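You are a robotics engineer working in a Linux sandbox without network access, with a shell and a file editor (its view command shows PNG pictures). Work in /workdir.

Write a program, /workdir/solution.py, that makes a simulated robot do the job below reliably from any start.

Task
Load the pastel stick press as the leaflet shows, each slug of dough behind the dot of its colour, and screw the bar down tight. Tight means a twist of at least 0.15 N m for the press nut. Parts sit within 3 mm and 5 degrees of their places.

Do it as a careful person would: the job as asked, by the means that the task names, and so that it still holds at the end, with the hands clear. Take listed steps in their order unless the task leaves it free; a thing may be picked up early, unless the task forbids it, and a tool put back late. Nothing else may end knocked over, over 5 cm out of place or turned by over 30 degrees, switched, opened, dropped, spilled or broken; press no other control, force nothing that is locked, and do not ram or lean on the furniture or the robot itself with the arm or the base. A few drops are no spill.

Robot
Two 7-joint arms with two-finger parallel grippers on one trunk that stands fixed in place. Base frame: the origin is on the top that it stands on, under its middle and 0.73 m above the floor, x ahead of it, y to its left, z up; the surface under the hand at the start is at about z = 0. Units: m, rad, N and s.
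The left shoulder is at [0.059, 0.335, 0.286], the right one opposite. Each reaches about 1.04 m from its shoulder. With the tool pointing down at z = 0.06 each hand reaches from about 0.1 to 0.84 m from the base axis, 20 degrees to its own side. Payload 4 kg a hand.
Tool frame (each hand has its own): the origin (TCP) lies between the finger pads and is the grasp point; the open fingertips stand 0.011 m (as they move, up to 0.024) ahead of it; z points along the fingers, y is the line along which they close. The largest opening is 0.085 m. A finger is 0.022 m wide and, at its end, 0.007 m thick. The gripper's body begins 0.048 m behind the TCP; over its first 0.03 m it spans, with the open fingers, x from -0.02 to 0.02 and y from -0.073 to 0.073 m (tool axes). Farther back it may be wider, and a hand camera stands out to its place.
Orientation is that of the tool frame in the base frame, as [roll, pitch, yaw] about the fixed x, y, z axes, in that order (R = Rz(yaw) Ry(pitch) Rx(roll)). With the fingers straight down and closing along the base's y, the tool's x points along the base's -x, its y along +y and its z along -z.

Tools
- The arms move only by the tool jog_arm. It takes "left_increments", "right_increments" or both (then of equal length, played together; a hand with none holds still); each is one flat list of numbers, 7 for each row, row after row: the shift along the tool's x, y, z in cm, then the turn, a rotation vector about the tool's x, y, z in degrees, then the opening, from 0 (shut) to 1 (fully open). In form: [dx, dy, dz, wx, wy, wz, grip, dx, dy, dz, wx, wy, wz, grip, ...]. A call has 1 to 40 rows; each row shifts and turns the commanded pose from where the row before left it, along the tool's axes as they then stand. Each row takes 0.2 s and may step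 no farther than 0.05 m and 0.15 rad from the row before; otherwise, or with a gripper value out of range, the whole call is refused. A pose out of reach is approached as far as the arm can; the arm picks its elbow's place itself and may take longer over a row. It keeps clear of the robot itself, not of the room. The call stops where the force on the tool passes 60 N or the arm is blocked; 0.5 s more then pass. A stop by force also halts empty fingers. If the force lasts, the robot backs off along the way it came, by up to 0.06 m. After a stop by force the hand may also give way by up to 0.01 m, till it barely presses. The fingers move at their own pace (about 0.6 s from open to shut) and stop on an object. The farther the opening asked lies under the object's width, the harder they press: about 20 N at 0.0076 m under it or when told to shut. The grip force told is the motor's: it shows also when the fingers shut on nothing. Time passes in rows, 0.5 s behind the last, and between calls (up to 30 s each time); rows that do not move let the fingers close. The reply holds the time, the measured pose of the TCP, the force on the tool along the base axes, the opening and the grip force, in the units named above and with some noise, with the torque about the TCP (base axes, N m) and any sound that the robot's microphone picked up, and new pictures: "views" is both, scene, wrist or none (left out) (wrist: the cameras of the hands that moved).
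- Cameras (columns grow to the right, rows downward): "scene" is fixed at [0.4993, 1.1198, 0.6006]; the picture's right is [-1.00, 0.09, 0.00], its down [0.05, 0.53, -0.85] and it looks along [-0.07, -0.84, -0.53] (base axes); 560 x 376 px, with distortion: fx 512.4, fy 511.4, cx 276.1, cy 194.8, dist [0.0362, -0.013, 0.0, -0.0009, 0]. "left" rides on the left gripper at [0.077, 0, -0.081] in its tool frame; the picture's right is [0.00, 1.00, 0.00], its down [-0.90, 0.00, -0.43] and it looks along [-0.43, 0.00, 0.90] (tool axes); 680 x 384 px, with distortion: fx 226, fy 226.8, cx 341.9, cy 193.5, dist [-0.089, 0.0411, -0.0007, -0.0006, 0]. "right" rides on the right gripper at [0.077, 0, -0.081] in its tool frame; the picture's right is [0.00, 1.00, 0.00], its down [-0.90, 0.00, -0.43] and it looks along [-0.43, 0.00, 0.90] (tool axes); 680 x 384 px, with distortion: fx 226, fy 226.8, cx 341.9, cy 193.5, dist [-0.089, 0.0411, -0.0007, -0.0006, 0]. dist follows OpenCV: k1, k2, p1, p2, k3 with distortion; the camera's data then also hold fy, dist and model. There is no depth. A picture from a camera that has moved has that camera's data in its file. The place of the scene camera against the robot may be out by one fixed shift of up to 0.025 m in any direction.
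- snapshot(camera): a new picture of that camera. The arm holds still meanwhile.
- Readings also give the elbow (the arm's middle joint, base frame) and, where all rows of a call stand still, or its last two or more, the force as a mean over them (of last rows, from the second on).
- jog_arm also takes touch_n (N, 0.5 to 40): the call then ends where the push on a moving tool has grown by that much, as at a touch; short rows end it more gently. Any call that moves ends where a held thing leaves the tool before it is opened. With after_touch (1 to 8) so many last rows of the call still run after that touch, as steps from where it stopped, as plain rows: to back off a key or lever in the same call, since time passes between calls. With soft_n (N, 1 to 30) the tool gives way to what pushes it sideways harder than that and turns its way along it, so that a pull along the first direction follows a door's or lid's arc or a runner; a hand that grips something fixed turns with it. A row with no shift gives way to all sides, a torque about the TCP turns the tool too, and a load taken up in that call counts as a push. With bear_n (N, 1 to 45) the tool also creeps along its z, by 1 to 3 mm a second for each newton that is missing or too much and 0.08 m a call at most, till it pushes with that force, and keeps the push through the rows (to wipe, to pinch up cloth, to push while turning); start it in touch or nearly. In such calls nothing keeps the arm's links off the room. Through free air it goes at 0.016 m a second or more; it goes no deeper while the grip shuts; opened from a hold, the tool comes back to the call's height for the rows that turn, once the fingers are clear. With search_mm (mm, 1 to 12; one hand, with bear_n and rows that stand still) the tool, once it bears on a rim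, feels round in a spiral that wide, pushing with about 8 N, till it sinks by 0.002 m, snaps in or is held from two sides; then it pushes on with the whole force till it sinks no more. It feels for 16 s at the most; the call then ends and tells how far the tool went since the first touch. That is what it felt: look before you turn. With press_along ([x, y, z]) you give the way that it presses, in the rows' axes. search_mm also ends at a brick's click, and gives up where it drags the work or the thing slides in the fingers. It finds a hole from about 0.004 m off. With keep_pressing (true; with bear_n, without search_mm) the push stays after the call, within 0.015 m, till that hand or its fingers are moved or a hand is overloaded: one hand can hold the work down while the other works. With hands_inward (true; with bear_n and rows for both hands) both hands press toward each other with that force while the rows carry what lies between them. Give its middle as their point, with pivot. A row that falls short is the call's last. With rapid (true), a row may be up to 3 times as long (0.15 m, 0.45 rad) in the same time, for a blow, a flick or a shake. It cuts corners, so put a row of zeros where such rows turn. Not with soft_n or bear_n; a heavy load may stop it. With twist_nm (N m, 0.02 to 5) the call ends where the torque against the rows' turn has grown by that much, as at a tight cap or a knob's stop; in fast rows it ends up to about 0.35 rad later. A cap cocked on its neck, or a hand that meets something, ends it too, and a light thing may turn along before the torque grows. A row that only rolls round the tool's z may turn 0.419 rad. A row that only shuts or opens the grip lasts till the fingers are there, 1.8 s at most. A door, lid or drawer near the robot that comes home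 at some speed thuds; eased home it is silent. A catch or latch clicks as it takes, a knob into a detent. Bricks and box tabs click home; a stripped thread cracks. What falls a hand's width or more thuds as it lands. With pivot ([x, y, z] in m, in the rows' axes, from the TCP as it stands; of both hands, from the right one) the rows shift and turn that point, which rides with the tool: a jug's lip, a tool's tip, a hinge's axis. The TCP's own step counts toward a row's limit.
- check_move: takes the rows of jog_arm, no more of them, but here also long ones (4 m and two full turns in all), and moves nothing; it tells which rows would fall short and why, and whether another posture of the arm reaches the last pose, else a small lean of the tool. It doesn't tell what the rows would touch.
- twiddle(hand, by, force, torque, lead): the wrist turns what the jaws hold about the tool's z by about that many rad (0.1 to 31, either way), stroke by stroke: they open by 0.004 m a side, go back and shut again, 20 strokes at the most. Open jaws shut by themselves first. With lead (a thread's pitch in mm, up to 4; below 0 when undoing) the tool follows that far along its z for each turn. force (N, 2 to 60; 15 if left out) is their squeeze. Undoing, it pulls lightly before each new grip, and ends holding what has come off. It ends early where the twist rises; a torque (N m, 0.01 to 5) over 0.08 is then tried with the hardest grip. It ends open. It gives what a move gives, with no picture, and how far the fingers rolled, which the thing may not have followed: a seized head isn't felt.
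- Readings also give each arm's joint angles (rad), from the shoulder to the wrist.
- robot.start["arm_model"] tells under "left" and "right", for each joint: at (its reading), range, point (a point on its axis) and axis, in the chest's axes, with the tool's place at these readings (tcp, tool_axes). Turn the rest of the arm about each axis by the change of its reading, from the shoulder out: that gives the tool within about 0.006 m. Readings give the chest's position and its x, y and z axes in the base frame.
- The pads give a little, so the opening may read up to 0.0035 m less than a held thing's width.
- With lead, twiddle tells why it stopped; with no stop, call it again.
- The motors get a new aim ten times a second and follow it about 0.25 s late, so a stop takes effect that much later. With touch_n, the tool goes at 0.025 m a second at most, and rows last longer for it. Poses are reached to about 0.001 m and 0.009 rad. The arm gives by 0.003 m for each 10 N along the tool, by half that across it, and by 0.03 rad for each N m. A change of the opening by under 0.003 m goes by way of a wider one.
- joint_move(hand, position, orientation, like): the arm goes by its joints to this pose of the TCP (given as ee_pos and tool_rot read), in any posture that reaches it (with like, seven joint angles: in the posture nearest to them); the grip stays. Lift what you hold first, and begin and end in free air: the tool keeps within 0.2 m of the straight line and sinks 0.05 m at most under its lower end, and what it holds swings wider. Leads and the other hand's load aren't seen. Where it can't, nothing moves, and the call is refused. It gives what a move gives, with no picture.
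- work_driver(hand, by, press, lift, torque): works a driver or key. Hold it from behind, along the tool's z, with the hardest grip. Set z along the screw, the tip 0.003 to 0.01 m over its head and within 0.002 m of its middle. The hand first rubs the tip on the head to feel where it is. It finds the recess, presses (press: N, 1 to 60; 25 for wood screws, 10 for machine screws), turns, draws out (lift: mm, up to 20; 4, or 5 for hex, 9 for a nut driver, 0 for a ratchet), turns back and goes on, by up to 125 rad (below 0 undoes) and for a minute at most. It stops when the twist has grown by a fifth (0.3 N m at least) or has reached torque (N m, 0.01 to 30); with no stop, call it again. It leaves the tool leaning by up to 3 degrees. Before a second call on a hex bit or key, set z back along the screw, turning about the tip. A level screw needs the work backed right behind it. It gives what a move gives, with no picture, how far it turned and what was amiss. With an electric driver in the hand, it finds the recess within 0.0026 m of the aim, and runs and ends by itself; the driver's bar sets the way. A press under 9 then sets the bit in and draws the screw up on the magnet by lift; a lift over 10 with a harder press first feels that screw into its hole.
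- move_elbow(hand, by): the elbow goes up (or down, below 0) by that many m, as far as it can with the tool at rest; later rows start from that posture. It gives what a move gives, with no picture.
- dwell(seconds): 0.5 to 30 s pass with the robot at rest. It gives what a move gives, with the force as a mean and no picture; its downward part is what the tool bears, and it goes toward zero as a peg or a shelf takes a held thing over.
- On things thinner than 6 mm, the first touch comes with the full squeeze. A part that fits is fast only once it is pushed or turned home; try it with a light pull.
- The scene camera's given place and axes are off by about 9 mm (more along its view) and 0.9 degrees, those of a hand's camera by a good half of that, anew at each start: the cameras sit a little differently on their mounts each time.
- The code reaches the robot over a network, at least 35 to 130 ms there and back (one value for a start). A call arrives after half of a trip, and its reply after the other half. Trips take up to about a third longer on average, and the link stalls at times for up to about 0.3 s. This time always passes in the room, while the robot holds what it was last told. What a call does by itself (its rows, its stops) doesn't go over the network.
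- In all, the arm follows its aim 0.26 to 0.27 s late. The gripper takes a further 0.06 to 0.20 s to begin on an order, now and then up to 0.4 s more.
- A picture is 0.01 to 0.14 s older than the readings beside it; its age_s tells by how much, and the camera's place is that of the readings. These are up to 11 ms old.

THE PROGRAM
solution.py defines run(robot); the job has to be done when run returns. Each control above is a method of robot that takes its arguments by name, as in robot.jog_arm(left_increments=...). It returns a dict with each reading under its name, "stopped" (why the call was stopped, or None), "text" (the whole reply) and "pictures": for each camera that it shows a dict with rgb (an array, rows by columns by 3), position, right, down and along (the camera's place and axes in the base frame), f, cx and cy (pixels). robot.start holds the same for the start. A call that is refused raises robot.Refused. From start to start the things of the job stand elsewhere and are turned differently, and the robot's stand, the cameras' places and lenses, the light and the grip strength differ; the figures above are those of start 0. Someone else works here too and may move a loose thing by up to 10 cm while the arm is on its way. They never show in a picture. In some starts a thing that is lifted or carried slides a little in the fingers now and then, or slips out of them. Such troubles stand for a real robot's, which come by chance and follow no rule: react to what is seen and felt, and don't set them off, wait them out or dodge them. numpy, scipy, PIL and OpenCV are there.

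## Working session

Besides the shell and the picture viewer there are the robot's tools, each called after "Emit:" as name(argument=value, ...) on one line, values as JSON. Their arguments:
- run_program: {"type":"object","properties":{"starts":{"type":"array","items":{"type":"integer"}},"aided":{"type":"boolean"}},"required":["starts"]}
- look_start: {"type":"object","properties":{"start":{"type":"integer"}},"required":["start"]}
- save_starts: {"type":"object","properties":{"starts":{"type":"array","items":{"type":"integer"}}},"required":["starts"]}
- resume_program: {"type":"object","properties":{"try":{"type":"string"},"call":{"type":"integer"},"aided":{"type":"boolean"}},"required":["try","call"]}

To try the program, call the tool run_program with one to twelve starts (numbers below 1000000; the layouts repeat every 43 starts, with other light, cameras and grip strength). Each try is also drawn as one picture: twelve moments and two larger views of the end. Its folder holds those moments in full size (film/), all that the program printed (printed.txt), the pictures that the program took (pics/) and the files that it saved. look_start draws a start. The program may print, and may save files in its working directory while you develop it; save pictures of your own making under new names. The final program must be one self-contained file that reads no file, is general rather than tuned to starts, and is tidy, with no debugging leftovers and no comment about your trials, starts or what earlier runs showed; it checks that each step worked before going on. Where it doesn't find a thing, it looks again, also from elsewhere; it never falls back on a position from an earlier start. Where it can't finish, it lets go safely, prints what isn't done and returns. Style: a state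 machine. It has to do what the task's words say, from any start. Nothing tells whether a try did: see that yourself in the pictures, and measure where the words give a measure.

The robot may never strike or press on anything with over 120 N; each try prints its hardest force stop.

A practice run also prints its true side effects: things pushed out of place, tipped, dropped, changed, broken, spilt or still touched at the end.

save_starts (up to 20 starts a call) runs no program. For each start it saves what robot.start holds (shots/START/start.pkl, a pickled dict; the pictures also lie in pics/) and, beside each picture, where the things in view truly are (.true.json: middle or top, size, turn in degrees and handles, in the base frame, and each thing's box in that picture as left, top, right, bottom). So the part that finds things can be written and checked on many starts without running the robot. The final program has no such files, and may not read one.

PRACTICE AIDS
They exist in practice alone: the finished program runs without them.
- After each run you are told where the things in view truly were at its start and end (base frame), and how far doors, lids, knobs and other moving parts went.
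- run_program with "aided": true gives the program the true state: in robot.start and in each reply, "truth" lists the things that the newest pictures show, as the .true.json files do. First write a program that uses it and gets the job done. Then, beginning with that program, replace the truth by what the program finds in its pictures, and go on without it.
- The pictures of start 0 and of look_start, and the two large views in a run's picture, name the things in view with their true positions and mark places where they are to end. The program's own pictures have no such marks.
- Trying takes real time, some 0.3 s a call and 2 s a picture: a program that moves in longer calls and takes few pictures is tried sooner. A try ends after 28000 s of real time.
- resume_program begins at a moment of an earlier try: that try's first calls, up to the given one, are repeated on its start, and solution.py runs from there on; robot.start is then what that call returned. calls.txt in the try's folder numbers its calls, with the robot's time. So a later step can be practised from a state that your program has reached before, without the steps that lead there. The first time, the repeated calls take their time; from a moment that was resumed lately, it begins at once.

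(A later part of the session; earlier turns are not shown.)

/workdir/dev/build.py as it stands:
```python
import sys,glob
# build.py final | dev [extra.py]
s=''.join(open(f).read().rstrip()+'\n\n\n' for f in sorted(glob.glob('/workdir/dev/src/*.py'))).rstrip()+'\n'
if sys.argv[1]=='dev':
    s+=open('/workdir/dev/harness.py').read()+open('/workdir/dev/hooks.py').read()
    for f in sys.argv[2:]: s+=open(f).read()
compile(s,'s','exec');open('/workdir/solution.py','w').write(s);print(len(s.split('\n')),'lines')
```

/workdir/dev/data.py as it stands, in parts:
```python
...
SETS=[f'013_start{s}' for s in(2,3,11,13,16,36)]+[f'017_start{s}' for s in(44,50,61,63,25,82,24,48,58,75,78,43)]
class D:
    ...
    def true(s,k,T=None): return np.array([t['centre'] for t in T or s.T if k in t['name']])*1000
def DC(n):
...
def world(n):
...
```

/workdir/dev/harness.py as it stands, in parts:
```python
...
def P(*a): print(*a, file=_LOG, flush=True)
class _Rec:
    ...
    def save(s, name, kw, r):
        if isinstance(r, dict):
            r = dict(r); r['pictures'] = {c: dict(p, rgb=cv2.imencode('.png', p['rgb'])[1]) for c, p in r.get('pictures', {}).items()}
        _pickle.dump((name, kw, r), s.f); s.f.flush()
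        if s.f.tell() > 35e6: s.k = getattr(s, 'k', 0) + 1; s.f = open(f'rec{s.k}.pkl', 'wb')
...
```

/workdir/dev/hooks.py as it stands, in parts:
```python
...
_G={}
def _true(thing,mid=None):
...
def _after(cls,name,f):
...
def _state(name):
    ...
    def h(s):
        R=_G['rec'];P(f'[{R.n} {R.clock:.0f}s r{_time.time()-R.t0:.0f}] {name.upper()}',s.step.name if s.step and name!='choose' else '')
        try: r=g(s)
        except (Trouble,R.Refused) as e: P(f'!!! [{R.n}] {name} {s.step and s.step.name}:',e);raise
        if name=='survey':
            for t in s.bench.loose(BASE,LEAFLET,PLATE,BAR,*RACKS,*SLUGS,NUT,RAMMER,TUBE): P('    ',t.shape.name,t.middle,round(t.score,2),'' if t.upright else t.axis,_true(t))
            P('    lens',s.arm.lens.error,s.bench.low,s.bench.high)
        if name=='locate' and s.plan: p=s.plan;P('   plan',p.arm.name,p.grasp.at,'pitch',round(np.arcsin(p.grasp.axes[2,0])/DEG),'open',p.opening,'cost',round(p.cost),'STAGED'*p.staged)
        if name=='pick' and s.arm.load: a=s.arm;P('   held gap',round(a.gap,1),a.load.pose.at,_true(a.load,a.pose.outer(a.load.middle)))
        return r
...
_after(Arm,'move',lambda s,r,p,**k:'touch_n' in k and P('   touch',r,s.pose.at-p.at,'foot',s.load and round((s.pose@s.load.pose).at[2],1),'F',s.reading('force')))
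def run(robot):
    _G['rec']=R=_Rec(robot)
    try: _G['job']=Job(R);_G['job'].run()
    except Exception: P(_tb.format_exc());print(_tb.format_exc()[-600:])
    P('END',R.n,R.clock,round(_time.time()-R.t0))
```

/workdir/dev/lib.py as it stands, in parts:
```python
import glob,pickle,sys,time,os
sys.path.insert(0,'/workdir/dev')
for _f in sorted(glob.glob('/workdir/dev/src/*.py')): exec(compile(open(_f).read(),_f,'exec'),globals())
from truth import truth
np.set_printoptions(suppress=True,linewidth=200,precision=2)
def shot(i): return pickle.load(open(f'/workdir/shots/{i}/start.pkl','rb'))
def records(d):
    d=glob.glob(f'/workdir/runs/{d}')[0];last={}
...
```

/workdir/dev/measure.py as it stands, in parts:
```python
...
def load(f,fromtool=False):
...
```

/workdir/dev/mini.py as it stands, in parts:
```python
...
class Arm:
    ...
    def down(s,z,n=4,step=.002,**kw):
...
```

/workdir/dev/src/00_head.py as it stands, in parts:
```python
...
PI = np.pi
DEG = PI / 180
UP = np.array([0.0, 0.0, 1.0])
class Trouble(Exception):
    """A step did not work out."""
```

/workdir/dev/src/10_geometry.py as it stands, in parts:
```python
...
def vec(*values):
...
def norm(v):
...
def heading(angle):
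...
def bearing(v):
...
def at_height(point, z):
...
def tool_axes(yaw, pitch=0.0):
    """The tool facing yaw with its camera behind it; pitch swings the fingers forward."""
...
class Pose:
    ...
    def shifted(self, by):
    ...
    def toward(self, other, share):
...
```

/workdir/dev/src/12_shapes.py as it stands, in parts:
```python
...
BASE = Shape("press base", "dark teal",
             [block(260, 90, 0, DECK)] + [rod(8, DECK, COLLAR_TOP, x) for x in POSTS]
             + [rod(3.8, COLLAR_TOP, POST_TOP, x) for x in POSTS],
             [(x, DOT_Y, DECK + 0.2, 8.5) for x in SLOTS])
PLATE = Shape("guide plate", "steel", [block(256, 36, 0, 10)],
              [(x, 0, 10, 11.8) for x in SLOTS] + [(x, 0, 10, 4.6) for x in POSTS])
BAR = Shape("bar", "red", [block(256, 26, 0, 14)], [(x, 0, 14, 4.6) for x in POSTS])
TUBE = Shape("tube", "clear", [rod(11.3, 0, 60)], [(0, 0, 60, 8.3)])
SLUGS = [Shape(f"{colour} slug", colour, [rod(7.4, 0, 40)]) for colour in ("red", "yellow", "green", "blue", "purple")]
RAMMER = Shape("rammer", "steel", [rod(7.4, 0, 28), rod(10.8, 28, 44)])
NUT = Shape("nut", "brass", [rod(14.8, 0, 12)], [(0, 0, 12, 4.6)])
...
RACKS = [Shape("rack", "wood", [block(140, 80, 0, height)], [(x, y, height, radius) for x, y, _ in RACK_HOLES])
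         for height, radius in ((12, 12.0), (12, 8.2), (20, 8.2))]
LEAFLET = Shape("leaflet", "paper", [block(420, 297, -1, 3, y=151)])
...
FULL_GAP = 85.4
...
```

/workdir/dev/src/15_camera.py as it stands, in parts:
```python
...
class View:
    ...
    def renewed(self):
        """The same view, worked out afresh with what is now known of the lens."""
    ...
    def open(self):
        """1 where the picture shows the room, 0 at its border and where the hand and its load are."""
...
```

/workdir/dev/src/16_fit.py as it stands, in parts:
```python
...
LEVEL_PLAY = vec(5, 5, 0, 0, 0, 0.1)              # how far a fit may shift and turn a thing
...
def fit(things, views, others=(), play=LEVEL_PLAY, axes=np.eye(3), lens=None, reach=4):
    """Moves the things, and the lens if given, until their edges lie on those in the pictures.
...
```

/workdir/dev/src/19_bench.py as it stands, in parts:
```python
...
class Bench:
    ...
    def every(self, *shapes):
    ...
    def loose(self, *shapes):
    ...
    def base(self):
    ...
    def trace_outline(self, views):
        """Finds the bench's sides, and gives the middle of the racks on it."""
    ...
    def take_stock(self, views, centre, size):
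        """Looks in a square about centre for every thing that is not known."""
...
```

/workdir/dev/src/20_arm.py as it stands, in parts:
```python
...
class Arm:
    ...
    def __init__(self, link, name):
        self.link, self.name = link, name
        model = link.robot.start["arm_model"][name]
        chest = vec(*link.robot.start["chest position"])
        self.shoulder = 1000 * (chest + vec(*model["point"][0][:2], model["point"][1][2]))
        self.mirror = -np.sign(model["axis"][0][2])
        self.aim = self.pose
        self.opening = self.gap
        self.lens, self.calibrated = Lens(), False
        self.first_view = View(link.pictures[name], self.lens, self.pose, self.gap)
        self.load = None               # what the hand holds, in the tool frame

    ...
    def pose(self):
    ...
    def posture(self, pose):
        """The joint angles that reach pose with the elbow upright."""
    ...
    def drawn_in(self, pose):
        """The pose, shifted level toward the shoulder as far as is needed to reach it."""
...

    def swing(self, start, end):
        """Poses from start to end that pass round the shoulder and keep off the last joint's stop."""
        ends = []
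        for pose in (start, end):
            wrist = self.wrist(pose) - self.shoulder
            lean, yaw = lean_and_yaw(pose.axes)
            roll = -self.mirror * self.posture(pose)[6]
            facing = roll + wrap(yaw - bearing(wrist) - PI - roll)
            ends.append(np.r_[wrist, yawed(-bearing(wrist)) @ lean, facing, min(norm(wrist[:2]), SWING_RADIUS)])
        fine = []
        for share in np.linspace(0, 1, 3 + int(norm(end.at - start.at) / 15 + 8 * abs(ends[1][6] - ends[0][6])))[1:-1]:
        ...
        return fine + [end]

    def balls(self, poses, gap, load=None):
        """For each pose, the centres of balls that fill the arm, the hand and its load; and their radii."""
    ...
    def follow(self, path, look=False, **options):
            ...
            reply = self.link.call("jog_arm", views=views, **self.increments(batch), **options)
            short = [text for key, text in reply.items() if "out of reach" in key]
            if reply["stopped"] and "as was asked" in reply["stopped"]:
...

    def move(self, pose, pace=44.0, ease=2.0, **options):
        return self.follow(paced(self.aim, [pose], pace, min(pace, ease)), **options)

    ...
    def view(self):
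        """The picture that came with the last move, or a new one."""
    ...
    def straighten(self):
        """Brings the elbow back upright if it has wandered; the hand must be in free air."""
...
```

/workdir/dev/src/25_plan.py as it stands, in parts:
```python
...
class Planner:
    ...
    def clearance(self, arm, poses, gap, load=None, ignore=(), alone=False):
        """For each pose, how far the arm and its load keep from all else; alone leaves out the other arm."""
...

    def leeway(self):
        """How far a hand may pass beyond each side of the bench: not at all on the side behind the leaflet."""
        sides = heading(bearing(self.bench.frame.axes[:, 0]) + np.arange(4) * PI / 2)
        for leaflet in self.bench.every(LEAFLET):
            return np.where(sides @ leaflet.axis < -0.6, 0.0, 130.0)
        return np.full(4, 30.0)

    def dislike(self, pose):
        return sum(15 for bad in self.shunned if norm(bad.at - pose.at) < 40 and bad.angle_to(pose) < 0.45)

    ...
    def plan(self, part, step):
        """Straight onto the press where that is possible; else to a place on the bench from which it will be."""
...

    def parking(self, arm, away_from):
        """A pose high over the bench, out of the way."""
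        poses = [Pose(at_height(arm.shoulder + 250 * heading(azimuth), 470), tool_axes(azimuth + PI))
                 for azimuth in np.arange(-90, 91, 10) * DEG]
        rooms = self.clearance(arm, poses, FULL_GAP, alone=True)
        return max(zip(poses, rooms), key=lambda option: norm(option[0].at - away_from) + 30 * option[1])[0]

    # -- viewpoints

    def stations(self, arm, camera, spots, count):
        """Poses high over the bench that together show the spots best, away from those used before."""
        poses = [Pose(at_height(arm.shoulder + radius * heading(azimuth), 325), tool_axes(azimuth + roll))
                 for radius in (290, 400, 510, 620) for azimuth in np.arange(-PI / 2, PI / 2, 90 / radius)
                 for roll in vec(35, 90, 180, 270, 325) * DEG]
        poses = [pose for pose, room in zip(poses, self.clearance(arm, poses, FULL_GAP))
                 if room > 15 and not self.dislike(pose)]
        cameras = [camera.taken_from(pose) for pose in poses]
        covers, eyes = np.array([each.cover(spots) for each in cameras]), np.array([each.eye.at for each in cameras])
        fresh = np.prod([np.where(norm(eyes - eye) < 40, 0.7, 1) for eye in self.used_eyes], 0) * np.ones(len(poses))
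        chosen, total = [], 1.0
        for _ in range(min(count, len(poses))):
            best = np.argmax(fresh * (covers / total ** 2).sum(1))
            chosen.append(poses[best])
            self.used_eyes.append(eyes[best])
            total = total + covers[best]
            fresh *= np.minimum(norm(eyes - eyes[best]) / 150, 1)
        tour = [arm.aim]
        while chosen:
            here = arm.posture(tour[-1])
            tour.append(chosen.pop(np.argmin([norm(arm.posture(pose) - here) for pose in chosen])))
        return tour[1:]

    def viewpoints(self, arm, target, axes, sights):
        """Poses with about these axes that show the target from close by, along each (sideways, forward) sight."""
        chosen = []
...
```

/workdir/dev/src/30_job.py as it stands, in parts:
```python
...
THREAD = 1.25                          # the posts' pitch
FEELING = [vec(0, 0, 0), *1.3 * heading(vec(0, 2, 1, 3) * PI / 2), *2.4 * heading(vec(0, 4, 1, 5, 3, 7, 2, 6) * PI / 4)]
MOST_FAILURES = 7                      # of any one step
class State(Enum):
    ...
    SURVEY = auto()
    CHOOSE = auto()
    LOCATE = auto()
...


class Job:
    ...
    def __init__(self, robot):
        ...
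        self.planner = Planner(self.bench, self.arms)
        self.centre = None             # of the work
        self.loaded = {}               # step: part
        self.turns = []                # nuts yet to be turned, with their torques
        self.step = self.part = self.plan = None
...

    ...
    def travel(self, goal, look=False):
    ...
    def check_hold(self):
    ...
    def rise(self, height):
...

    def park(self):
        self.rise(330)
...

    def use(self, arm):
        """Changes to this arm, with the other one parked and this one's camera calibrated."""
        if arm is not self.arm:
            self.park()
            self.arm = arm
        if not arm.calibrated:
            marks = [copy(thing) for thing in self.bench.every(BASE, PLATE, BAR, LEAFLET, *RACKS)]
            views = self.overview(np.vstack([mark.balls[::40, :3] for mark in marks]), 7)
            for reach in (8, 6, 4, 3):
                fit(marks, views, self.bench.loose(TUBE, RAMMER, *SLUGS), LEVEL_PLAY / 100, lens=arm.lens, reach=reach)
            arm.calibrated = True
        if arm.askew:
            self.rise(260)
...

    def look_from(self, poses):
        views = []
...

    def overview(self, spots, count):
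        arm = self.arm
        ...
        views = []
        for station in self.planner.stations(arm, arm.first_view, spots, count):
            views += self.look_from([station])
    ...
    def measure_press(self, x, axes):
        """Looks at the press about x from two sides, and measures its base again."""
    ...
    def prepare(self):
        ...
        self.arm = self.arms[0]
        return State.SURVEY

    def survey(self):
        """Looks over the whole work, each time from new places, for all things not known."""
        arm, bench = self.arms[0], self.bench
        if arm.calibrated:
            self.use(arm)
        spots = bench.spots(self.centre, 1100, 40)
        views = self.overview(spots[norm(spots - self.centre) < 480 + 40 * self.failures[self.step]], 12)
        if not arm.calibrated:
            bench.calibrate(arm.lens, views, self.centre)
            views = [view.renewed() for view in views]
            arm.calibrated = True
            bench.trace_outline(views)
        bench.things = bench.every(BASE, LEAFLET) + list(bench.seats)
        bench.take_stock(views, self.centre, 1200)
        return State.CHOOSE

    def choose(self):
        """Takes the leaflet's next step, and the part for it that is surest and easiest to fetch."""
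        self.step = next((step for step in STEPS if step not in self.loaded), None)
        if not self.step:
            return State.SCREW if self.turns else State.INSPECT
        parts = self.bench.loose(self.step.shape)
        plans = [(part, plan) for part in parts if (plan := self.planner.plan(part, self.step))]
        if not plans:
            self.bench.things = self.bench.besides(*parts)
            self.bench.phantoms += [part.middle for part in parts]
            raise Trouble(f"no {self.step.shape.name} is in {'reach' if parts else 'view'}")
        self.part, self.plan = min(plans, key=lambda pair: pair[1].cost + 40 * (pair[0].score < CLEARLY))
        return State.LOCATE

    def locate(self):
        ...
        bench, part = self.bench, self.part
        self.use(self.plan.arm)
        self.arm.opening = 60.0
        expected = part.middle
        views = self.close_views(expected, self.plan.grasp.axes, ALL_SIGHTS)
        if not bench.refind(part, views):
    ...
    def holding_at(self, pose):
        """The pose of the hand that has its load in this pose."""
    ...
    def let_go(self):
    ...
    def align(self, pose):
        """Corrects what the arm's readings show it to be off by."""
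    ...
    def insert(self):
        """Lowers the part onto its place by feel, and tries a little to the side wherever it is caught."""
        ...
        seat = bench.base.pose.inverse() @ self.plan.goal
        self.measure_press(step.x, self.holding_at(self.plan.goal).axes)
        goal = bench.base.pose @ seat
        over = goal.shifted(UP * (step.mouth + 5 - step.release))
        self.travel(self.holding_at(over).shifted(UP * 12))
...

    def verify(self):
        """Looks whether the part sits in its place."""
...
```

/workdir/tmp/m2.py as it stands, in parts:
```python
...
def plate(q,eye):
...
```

View /workdir/tmp/a.png

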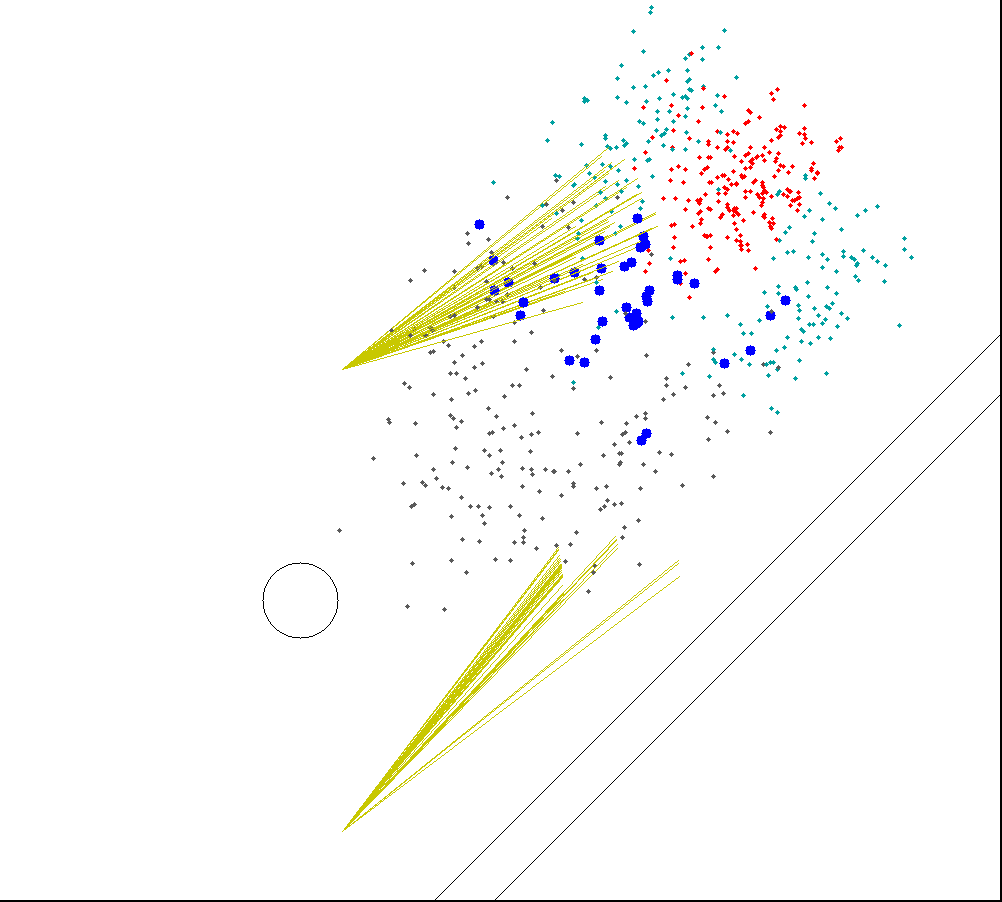

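```bash
cd /workdir
cat dev/data.py; sed -n 1,200p runs/018_start3/log.txt | cut -c1-150 | sed -n '26,75p'
```

```text
from lib import *
SETS=[f'013_start{s}' for s in(2,3,11,13,16,36)]+[f'017_start{s}' for s in(44,50,61,63,25,82,24,48,58,75,78,43)]
class D:
    def __init__(s,name):
        s.name=name;s.lenses={};s.all=[];log=open(f'/workdir/runs/{name}/log.txt').read().split('\n')
        nb,np_=[int([l for l in log if l.startswith(k)][0].split()[-1]) for k in('# base views','# parts')]
        for i,(n,kw,r) in enumerate(records(name)):
            if i==0:
                s.start=r;s.T=r['truth'];b=[t for t in s.T if 'base' in t['name']][0];s.B=level_pose(*(1000*vec(*b['centre'][:2])),0,b['yaw']*DEG);s.arm='left' if s.B.at[1]>0 else 'right'
            for c,v in zip(r['pictures'],views_of(r,s.lenses)): v.n=i;v.cam=c;v.truth=r.get('truth');s.all.append(v)
        s.first=[v for v in s.all if v.n==0];m=[v for v in s.all if v.cam==s.arm and v.n]
        s.survey=[v for v in m if v.n<=nb][:12];s.base=[v for v in m if nb<v.n<=np_];s.close=[v for v in m if v.n>np_]
    def true(s,k,T=None): return np.array([t['centre'] for t in T or s.T if k in t['name']])*1000

def DC(n):
    d=D(n);e,at,ax=pickle.load(open('/workdir/tmp/cal.pkl','rb'))[n];d.lenses[d.arm].error=e;d.B=Pose(at,ax);return d
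def rgb(M):
    g=M[...,0]-(M[...,1]+M[...,2])/3;return 150*np.exp(np.dstack([g+M[...,1],g,g+M[...,2]]).clip(-9,3))
ALL=[BASE,PLATE,BAR,LEAFLET,*RACKS,TUBE,RAMMER,NUT,*SLUGS]
def world(n):
    T,ax,lo,hi=pickle.load(open(f'/workdir/tmp/w_{n}.pkl','rb'));b=Bench();b.frame=Pose(vec(0,0,0),ax);b.low,b.high=lo,hi
    b.things=[Thing(ALL[i],Pose(at,a),s) for i,at,a,s in T];return b
def overlay(v,things,scale=1,col=(255,0,255)):
    im=cv2.resize(v.rgb,None,fx=scale,fy=scale,interpolation=cv2.INTER_CUBIC)
    for t in things:
        e=visible_edges(t,v,things)
        for p in (v.pixels(t.pose.outer(e[:,:3]))+.5)*scale-.5:
            x,y=np.rint(p).astype(int);im[y,x]=col
    return im
def crop(v,things,c,r=40,scale=3):
    im=cv2.copyMakeBorder(overlay(v,things,scale),*[r*scale]*4,0);x,y=np.rint(np.clip(v.pixels(c),0,v.rgb.shape[1::-1])*scale).astype(int);return im[y:y+2*r*scale,x:x+2*r*scale]
     tube [ 576.1 -733.    30. ] 0.52  err[ 0.1 -0.  -0. ]
    lens [ 5.1 -1.8 -8.   0.3  1.5  5.7  0.5 -1.2  0.2] [-295.1 -453.2] [1054.3  370. ]
[17 52s r68] CHOOSE 
[17 52s r68] LOCATE tube 1
   refind tube True [ 577.  -732.4   30. ] 0.43 err[ 1.   0.6 -0. ]
   refind rack True [ 637.8 -699.2    6. ] 0.8 
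   plan right [ 577.  -732.4   60.2] pitch 0 open 46.6 cost 6 
[20 90s r81] PICK tube 1
   touch False [-0.3  0.1 -0.9] foot None F [1.1, 0.0, 0.1]
   held gap 22.3 [-0.2 -0.  59.4] err[0.2 0.9 0.4]
[25 98s r85] INSERT tube 1
   refind press base True [ 564.9 -453.    67. ] 0.73 err[ 0.9 -1.  -0. ]
   aligned 32 [ 0.7 -0.9 -0.3] aim [-1.6  1.   0.3] err[ 0.9 -0.5 -0.3]
   touch True [ 0.5 -0.   2. ] foot 16.0 F [0.4, 0.4, 0.4]
[35 119s r99] VERIFY tube 1
   refind press base True [ 564.7 -453.    67. ] 0.73 err[ 0.7 -1.  -0. ]
[37 125s r102] CHOOSE 
[37 125s r102] LOCATE tube 2
   refind tube True [ 502.1 -847.6   30. ] 0.66 err[ 0.1 -0.6 -0. ]
   plan right [ 502.1 -847.6   60.2] pitch 0 open 46.6 cost 6 
[42 140s r110] PICK tube 2
   touch False [-0.5  1.3 -2.1] foot None F [-0.4, 1.2, -0.4]
   held gap 22.2 [ 1.5  0.  58.1] err[ 1.  -0.9 -0.2]
[47 149s r114] INSERT tube 2
   refind press base True [ 564.9 -453.    67. ] 0.71 err[ 0.9 -1.  -0. ]
   aligned 52 [ 0.4 -0.1 -1. ] aim [0.1 0.4 1. ] err[ 1.  -0.8  0. ]
   touch False [-0.2  0.3  2. ] foot 16.0 F [-0.1, 0.0, 3.0]
[55 166s r126] VERIFY tube 2
   refind press base True [ 564.9 -453.3   67. ] 0.74 err[ 0.9 -1.3 -0. ]
[57 172s r129] CHOOSE 
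[57 172s r130] LOCATE tube 3
   refind tube True [ 768.2 -392.3   30. ] 0.63 err[ 0.2 -1.3 -0. ]
   refind tube True [ 753.1 -447.1   30. ] 0.67 err[ 0.1 -1.1 -0. ]
   plan right [ 765.8 -390.    59.8] pitch 12 open 46.6 cost 9 
[60 181s r135] PICK tube 3
   touch False [-0.6 -0.9 -2. ] foot None F [0.4, -0.5, -0.4]
   held gap 21.1 [-8.6 -0.  57.1] err[ 1.  -1.3 -0. ]
[65 190s r140] INSERT tube 3
   refind press base True [ 565.1 -453.1   67. ] 0.74 err[ 1.1 -1.1 -0. ]
   aligned 69 [ 0.4 -0.2 -0.6] aim [-0.5  0.3  0.6] err[ 0.6 -0.3  0.4]
   touch True [ 0.2 -0.9  2.2] foot 16.2 F [0.9, 0.1, 0.8]
[72 206s r153] VERIFY tube 3
   refind press base True [ 564.9 -453.1   67. ] 0.74 err[ 0.9 -1.1 -0. ]
[74 212s r156] CHOOSE 
[74 212s r156] LOCATE tube 4
   refind tube True [ 753.8 -447.1   30. ] 0.7 err[ 0.8 -1.1 -0. ]
   refind tube True [ 836.2 -456.4   30. ] 0.36 err[ 1.2 -1.4 -0. ]
   plan right [ 750.5 -446.3   59.8] pitch 12 open 46.6 cost 9 
[78 224s r163] PICK tube 4
   touch False [1.5 0.4 0.3] foot None F [-1.1, 0.7, 0.2]
```

```bash
cd /workdir && cat dev/par.sh && cat > tmp/t.py <<'E'
import sys;sys.path.insert(0,'dev')
from data import *
for n in SETS[int(sys.argv[1])::2]:
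    d=DC(n);L=d.lenses[d.arm];o=[]
    for marks,views in (((BASE,),d.survey),((BASE,),d.survey+d.base),((BASE,PLATE,BAR,*RACKS),d.survey),((BASE,PLATE,BAR,*RACKS),d.survey+d.base)):
        b=world(n);m=b.every(*marks);t0=time.time()
        for r in (4,3): fit(m,views,b.things,lens=L,reach=r)
        E=[]
        for v in d.base:
            t=copy(b.base);fit([t],[v],b.things,reach=3);E.append((t.pose.at-D.__dict__.get('x',0)-at_height(d.true('base')[0],0))[:2])
        E=np.array(E);o.append(f"{L.error[:3].round(1)} m{norm(E.mean(0)):.1f} s{norm(E-E.mean(0)).max():.2f}")
    print(n[4:],*o,round(time.time()-t0),flush=True)
E
sh dev/par.sh tmp/t.py
```

```text
export OMP_NUM_THREADS=1 OPENBLAS_NUM_THREADS=1; python3 $1 0 > /tmp/0 2>&1 & python3 $1 1 >/tmp/1 2>&1; wait; cat /tmp/0 /tmp/1
start2 [2.3 1.3 4.7] m0.6 s0.70 [2.7 0.1 5.2] m0.7 s0.15 [2.2 0.2 4.4] m0.7 s0.31 [ 2.7 -0.2  5.6] m0.7 s0.16 6
start11 [ 4.6 -1.4 -6.9] m0.3 s0.34 [ 4.4 -1.2 -7.3] m0.4 s0.31 [ 4.2 -1.5 -7.7] m0.3 s0.48 [ 4.2 -1.5 -7.2] m0.3 s0.47 5
start16 [ 2.   0.7 -7.4] m0.3 s0.41 [ 1.5  0.3 -7.2] m0.4 s0.19 [ 2.   0.6 -8.1] m0.3 s0.34 [ 1.5  0.1 -6.7] m0.4 s0.13 4
start44 [ 2.2 -7.4 -4.8] m0.4 s0.38 [ 2.5 -6.9 -4.8] m0.4 s0.20 [ 1.8 -7.  -5.7] m0.4 s0.39 [ 2.1 -7.3 -4. ] m0.5 s0.23 4
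start61 [1.7 1.3 2.1] m0.4 s0.36 [1.5 1.7 1.9] m0.4 s0.19 [1.2 1.4 1. ] m0.4 s0.47 [1.5 1.5 2.3] m0.4 s0.39 4
start25 [ 0.8 -5.1  4.3] m0.2 s0.81 [ 0.6 -3.7  2.9] m0.2 s0.27 [ 0.6 -5.   3.7] m0.2 s0.90 [ 0.7 -3.9  3.6] m0.2 s0.43 3
start24 [1.3 6.3 4.5] m0.4 s0.78 [0.5 7.  4.4] m0.4 s0.32 [0.7 6.9 3. ] m0.4 s0.47 [0.8 6.9 4.5] m0.4 s0.33 3
start58 [-0.1  3.1  4.7] m0.1 s0.37 [0.3 3.3 3.3] m0.2 s0.18 [0.2 3.  3.3] m0.2 s0.31 [0.5 3.1 4.2] m0.2 s0.12 3
start78 [ -4.4   1.5 -12.1] m0.5 s0.48 [ -5.1   1.7 -12.6] m0.4 s0.23 [ -4.5   1.7 -12.3] m0.5 s0.46 [ -5.1   1.8 -11.9] m0.5 s0.22 3
start3 [ 4.1 -0.4 -7.6] m0.3 s0.43 [ 4.7 -0.4 -7.6] m0.4 s0.24 [ 4.  -0.6 -8.4] m0.3 s0.57 [ 4.5 -0.7 -6.5] m0.4 s0.40 5
start13 [-5.  -3.4  5.1] m0.5 s0.48 [-4.4 -2.5  4.5] m0.5 s0.17 [-4.7 -3.   3.6] m0.5 s0.44 [-4.2 -2.8  4.8] m0.5 s0.15 4
start36 [ 0.4  1.7 -2.5] m0.5 s1.04 [ 0.8  0.4 -2.5] m0.5 s0.48 [ 1.1 -0.7 -2.5] m0.5 s0.59 [ 0.7 -0.6 -0.7] m0.5 s0.25 4
start50 [ 1.7  5.5 -2.7] m0.5 s0.72 [ 1.   6.3 -3. ] m0.5 s0.28 [ 0.7  5.8 -4. ] m0.6 s0.66 [ 0.9  6.  -2.4] m0.5 s0.41 4
start63 [ 0.6 -1.2  2.8] m0.4 s0.90 [-0.7 -1.1  1.9] m0.4 s0.25 [ 0.1 -1.4  1.4] m0.4 s0.69 [-0.7 -1.4  2.8] m0.4 s0.38 5
start82 [-0.2  3.  -2.4] m0.6 s0.27 [-0.1  2.9 -2.5] m0.6 s0.17 [ 0.2  2.7 -3. ] m0.6 s0.22 [ 0.2  2.5 -2.2] m0.6 s0.18 4
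start48 [-5.7  2.1  0.9] m0.6 s0.34 [-5.6  2.5  0.6] m0.6 s0.24 [-5.5  2.6  0.3] m0.6 s0.31 [-5.8  2.2  1.5] m0.6 s0.22 3
start75 [-1.9 -3.8 -3.5] m0.3 s0.41 [-2.2 -2.8 -4.9] m0.3 s0.21 [-2.6 -3.4 -5.1] m0.3 s0.40 [-2.1 -3.1 -4.5] m0.3 s0.18 3
start43 [ 2.2 -7.4 -0.1] m0.5 s0.73 [ 2.1 -6.3  0. ] m0.5 s0.28 [ 1.9 -7.2 -1.7] m0.5 s0.76 [ 2.  -6.5  0.6] m0.6 s0.38 4
```

```bash
cd /workdir && python3 - <<'E'
import re
def sub(f,a,b,n=1):
    p='dev/src/'+f;s=open(p).read();assert s.count(a)>=1,(f,a);open(p,'w').write(s.replace(a,b) if n==0 else s.replace(a,b,n))
def between(f,a,b,new):
    p='dev/src/'+f;s=open(p).read();i=s.index(a);j=s.index(b,i) if b else len(s);open(p,'w').write(s[:i]+new+s[j:])
open('dev/ed.py','w').write('''import glob
def _p(f): return glob.glob('/workdir/dev/src/'+f+'*')[0] if f[0].isdigit() else f
def sub(f,a,b):
    p=_p(f);s=open(p).read();assert s.count(a)==1,(f,s.count(a),a);open(p,'w').write(s.replace(a,b))
def between(f,a,b,new):
    p=_p(f);s=open(p).read();assert s.count(a)==1,(f,s.count(a),a);i=s.index(a);j=s.index(b,i+1) if b else len(s);open(p,'w').write(s[:i]+new+s[j:])
''')
exec(open('dev/ed.py').read())
between('20','            short = [text for key','    def move(','''            fault = reply["stopped"] or next((text for key, text in reply.items() if "out of reach" in key), None)
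            settled = len(batch) > 3 and norm(batch[-1][0].at - batch[-3][0].at) < 11
            self.aim = self.pose if fault or "soft_n" in options else batch[-1][0].toward(self.pose, 0.5 * settled)
            if fault and "as was asked" in fault:
                return True
            if fault:
                raise Trouble(f"the {self.name} arm stopped: {fault}")
        return False

''')
between('25','    def leeway(self):','    def dislike','''    def leeway(self):
        """How far a hand may pass beyond each side of the bench; it keeps off the side behind the leaflet."""
        sides = heading(bearing(self.bench.frame.axes[:, 0]) + np.arange(4) * PI / 2)
        for leaflet in self.bench.every(LEAFLET):
            return np.where(sides @ leaflet.axis < -0.6, -15.0, 160.0)
        return np.full(4, 130.0)

''')
between('25','    def parking(','        cameras = [camera','''    def parking(self, arm, away_from):
        """A pose high over the bench, out of the way."""
        poses = [arm.folded(azimuth) for azimuth in np.arange(-100, 101, 10) * DEG]
        rooms = self.clearance(arm, poses, FULL_GAP, alone=True)
        return max(zip(poses, rooms), key=lambda option: norm(option[0].at - away_from) + 30 * option[1])[0]

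    # -- viewpoints

    def circuit(self, arm):
        """Poses over the base that show it from all round."""
        over = at_height(self.bench.base.middle, 185)
        poses = [arm.drawn_in(Pose(over, tool_axes(bearing(over - arm.shoulder) + roll))) for roll in vec(40, 135, 225, 320) * DEG]
        poses = [pose for pose, room in zip(poses, self.clearance(arm, poses, FULL_GAP)) if room > 14]
        return self.tour(arm, poses)

    @staticmethod
    def tour(arm, poses):
        """The poses in an order that saves the arm some way."""
        tour, poses = [arm.aim], list(poses)
        while poses:
            here = arm.posture(tour[-1])
            tour.append(poses.pop(np.argmin([norm(arm.posture(pose) - here) for pose in poses])))
        return tour[1:]

    def stations(self, arm, spots, count, centre, within):
        """Poses high over the bench and near centre that together show the spots best, away from those used before."""
        camera = arm.first_view
        poses = [Pose(at_height(arm.shoulder + radius * heading(azimuth), 325), tool_axes(azimuth + roll))
                 for radius in (290, 400, 510, 620) for azimuth in np.arange(-PI / 2, PI / 2, 90 / radius)
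                 for roll in vec(35, 90, 180, 270, 325) * DEG]
        poses = [pose for pose in poses if norm((pose.at - centre)[:2]) < within]
        poses = [pose for pose, room in zip(poses, self.clearance(arm, poses, FULL_GAP))
                 if room > 15 and not self.dislike(pose)]
''')
between('25','        tour = [arm.aim]\n        while chosen','    def viewpoints','''        return self.tour(arm, chosen)

''')
sub('20','    def swing(','''    def folded(self, azimuth):
        """A pose high up and close to the shoulder."""
        return Pose(at_height(self.shoulder + 200 * heading(azimuth), 420), tool_axes(azimuth + PI))

    def swing(''')
sub('20','        self.aim = self.pose\n        self.opening','        self.aim = self.pose\n        self.home = self.folded(bearing(self.aim.at - self.shoulder))\n        self.opening')
sub('30','    CHOOSE = auto()','    CALIBRATE = auto()\n    CHOOSE = auto()')
between('30','    def park(self):','    def look_from','''    def use(self, arm):
        """Changes to this arm, with the other one out of its way."""
        if arm is not self.arm:
            self.rise(330)
            self.travel(self.planner.parking(self.arm, self.centre) if self.arm is self.arms[0] else self.arm.home)
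            self.arm.straighten()
            self.arm = arm
        if arm.askew:
            self.rise(260)
            arm.straighten()

''')
sub('30','def overview(self, spots, count):','def overview(self, spots, count, within):')
sub('30','self.planner.stations(arm, arm.first_view, spots, count)','self.planner.stations(arm, spots, count, self.centre, within)')
between('30','        self.park()\n        self.arm = self.arms[0]','    def choose(','''        return State.SURVEY

    def survey(self):
        """Looks over the whole work, each time from new places, for all things not known."""
        arm, bench = self.arms[0], self.bench
        self.use(arm)
        spots = bench.spots(self.centre, 1100, 40)
        spots = spots[norm(spots - self.centre) < 480 + 40 * self.failures[self.step]]
        self.views = self.overview(spots, 12, 500 if bench.every(LEAFLET) else 240)
        if not arm.calibrated:
            bench.calibrate(arm.lens, self.views, self.centre)
            self.views = [view.renewed() for view in self.views]
            bench.trace_outline(self.views)
        bench.things = bench.every(BASE, LEAFLET) + list(bench.seats)
        bench.take_stock(self.views, self.centre, 1200)
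        return State.CHOOSE if arm.calibrated else State.CALIBRATE

    def calibrate(self):
        """Learns just how the camera sits on the hand in use: things must show in one place from all round."""
        arm, bench = self.arm, self.bench
        marks, play = [bench.base], LEVEL_PLAY
        if arm is not self.arms[0]:
            marks, play = [copy(thing) for thing in bench.every(BASE, PLATE, BAR, *RACKS)], LEVEL_PLAY / 100
            self.views = self.overview(np.vstack([mark.balls[::40, :3] for mark in marks]), 7, 600)
        views = self.views + self.look_from(self.planner.circuit(arm))
        for reach in (4, 3) if arm is self.arms[0] else (10, 8, 6, 4, 3):
            fit(marks, views, bench.loose(TUBE, RAMMER, *SLUGS), play, lens=arm.lens, reach=reach)
        arm.calibrated = True
        return State.CHOOSE

''')
sub('30','        self.use(self.plan.arm)\n','        self.use(self.plan.arm)\n        if not self.arm.calibrated:\n            return State.CALIBRATE\n')
sub('30','        self.use(arm)\n        arm.opening = NUT','        self.use(arm)\n        if not arm.calibrated:\n            return State.CALIBRATE\n        arm.opening = NUT')
sub('30','FEELING = [vec(0, 0, 0), ','FEELING = [vec(0, 0, 0), vec(0, 0, 0), ')
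between('30','        over = goal.shifted(UP * (step.mouth','    def verify','''        over = goal.shifted(UP * (step.mouth + 4 - step.release))
        self.travel(self.holding_at(over).shifted(UP * 12), look=True)
        self.measure_load(views + [arm.view()])
        for offset in FEELING:
            aim = over.shifted(arm.aim.axes @ offset * (1, 1, 0))
            arm.move(self.holding_at(aim), pace=3.0, ease=1.0)
            self.align(aim)
            if self.lower(step):
                self.let_go()
                return State.VERIFY
            arm.move(arm.aim.shifted(UP * max(over.at[2] - self.foot, 3)), pace=4.0, ease=4.0, soft_n=2)
        raise Trouble(f"the {step.shape.name} does not go onto its place")

    def measure_load(self, views):
        pass

    @property
    def foot(self):
        return (self.arm.pose @ self.arm.load.pose).at[2]

    def lower(self, step):
        """Lowers the load till it touches, giving way sideways. Gives whether it has come all the way down."""
        arm = self.arm
        for _ in range(3):
            arm.move(arm.aim.shifted(UP * (step.release - 2 - self.foot)), pace=3.0, touch_n=5, soft_n=1.5)
            self.check_hold()
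            if not step.release + 2.5 < self.foot < step.mouth - 6:
                break
            arm.move(arm.aim.shifted(UP * 3), pace=1.5, soft_n=1.5)
        return self.foot <= step.release + 2.5

''')
sub('30','        self.measure_press(step.x, self.holding_at(self.plan.goal).axes)','        views = self.measure_press(step.x, self.holding_at(self.plan.goal).axes)')
sub('30','        self.centre = None             # of the work\n','        self.centre = None             # of the work\n        self.views = []                # of the last survey\n')
s=open('dev/hooks.py').read()
s=s.replace("def run(robot):","""_ALL=[BASE,PLATE,BAR,LEAFLET,*RACKS,TUBE,RAMMER,NUT,*SLUGS];_SN=open('snap.pkl','wb')
def _t(t): return t and (_ALL.index(t.shape),t.pose.at,t.pose.axes,t.score)
def _snap(tag,views,part=None):
    j=_G['job'];b=j.bench
    _pickle.dump(dict(tag=tag,step=j.step and j.step.name,views=[(getattr(v,'n',None),_t(v.load)) for v in views],arm=j.arm.name,lens=j.arm.lens.error,things=[_t(t) for t in b.things],seated=[t in b.seats for t in b.things],part=_t(part),index=b.things.index(part) if part in b.things else None,load=_t(j.arm.load),outline=(b.frame.axes,b.low,b.high)),_SN);_SN.flush()
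def _before(cls,name,f):
    g=getattr(cls,name)
    def h(s,*a,**k):
        f(s,*a,**k);return g(s,*a,**k)
    setattr(cls,name,h)
_after(Arm,'view',lambda s,r:setattr(r,'n',_G['rec'].i))
_after(View,'renewed',lambda s,r:setattr(r,'n',s.n))
_before(Bench,'refind',lambda s,t,v,*a:_snap('refind',v,t))
_before(Bench,'has_moved',lambda s,t,v:_snap('moved',[v],t))
_before(Bench,'sits',lambda s,t,v:_snap('sits',v,t))
_before(Bench,'take_stock',lambda s,v,*a:_snap('stock',v))
_before(Job,'measure_load',lambda s,v:_snap('load',v))
def run(robot):""")
s=s.replace("        if name=='locate' and s.plan","        if name=='calibrate': P('    lens',s.arm.lens.error,_true(s.bench.base))\n        if name=='locate' and s.plan")
open('dev/hooks.py','w').write(s)
s=open('dev/harness.py').read()
s=s.replace("s.n = 0\n","s.n = 0; s.i = -1\n").replace("        if isinstance(r, dict):\n","        s.i += 1\n        if isinstance(r, dict):\n")
open('dev/harness.py','w').write(s)
E
python3 dev/build.py dev; du -sh runs; df -h . | tail -1; ls -la runs/018_start3/ runs/018_start3/pics | head -30; head -5 runs/018_start3/calls.txt | cut -c1-200; grep -c check_move runs/018_start3/calls.txt
```

```text
1759 lines
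944M	runs
/dev/vda        252G  2.5G   79G   4% /
runs/018_start3/:
total 31380
drwxr-xr-x  4 agent agent     4096 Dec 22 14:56 .
drwxr-xr-x 43 agent agent     4096 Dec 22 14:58 ..
-rw-r--r--  1 agent agent     4551 Jan  1  1970 calls.txt
drwxr-xr-x  2 agent agent     4096 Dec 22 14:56 film
-rw-r--r--  1 agent agent  1445830 Jan  1  1970 film.png
-rw-r--r--  1 agent agent     9639 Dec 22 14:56 log.txt
drwxr-xr-x  2 agent agent    12288 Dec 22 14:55 pics
-rw-r--r--  1 agent agent      256 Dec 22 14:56 printed.txt
-rw-r--r--  1 agent agent 30552800 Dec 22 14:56 rec.pkl
-rw-r--r--  1 agent agent    81869 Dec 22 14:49 solution.py

runs/018_start3/pics:
total 27692
drwxr-xr-x 2 agent agent  12288 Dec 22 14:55 .
drwxr-xr-x 4 agent agent   4096 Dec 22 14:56 ..
-rw-r--r-- 1 agent agent    271 Jan  1  1970 000_left.json
-rw-r--r-- 1 agent agent 325345 Jan  1  1970 000_left.png
-rw-r--r-- 1 agent agent    273 Jan  1  1970 000_right.json
-rw-r--r-- 1 agent agent 345408 Jan  1  1970 000_right.png
-rw-r--r-- 1 agent agent    271 Jan  1  1970 000_scene.json
-rw-r--r-- 1 agent agent 286157 Jan  1  1970 000_scene.png
-rw-r--r-- 1 agent agent    275 Jan  1  1970 005_right.json
-rw-r--r-- 1 agent agent 364435 Jan  1  1970 005_right.png
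-rw-r--r-- 1 agent agent    276 Jan  1  1970 006_right.json
-rw-r--r-- 1 agent agent 346113 Jan  1  1970 006_right.png
-rw-r--r-- 1 agent agent    275 Jan  1  1970 008_right.json
-rw-r--r-- 1 agent agent 310646 Jan  1  1970 008_right.png
-rw-r--r-- 1 agent agent    275 Jan  1  1970 009_right.json
1 1.8 s jog_arm
2 3.4 s jog_arm
3 8.0 s jog_arm
4 10.5 s jog_arm
5 14.1 s jog_arm
6
```

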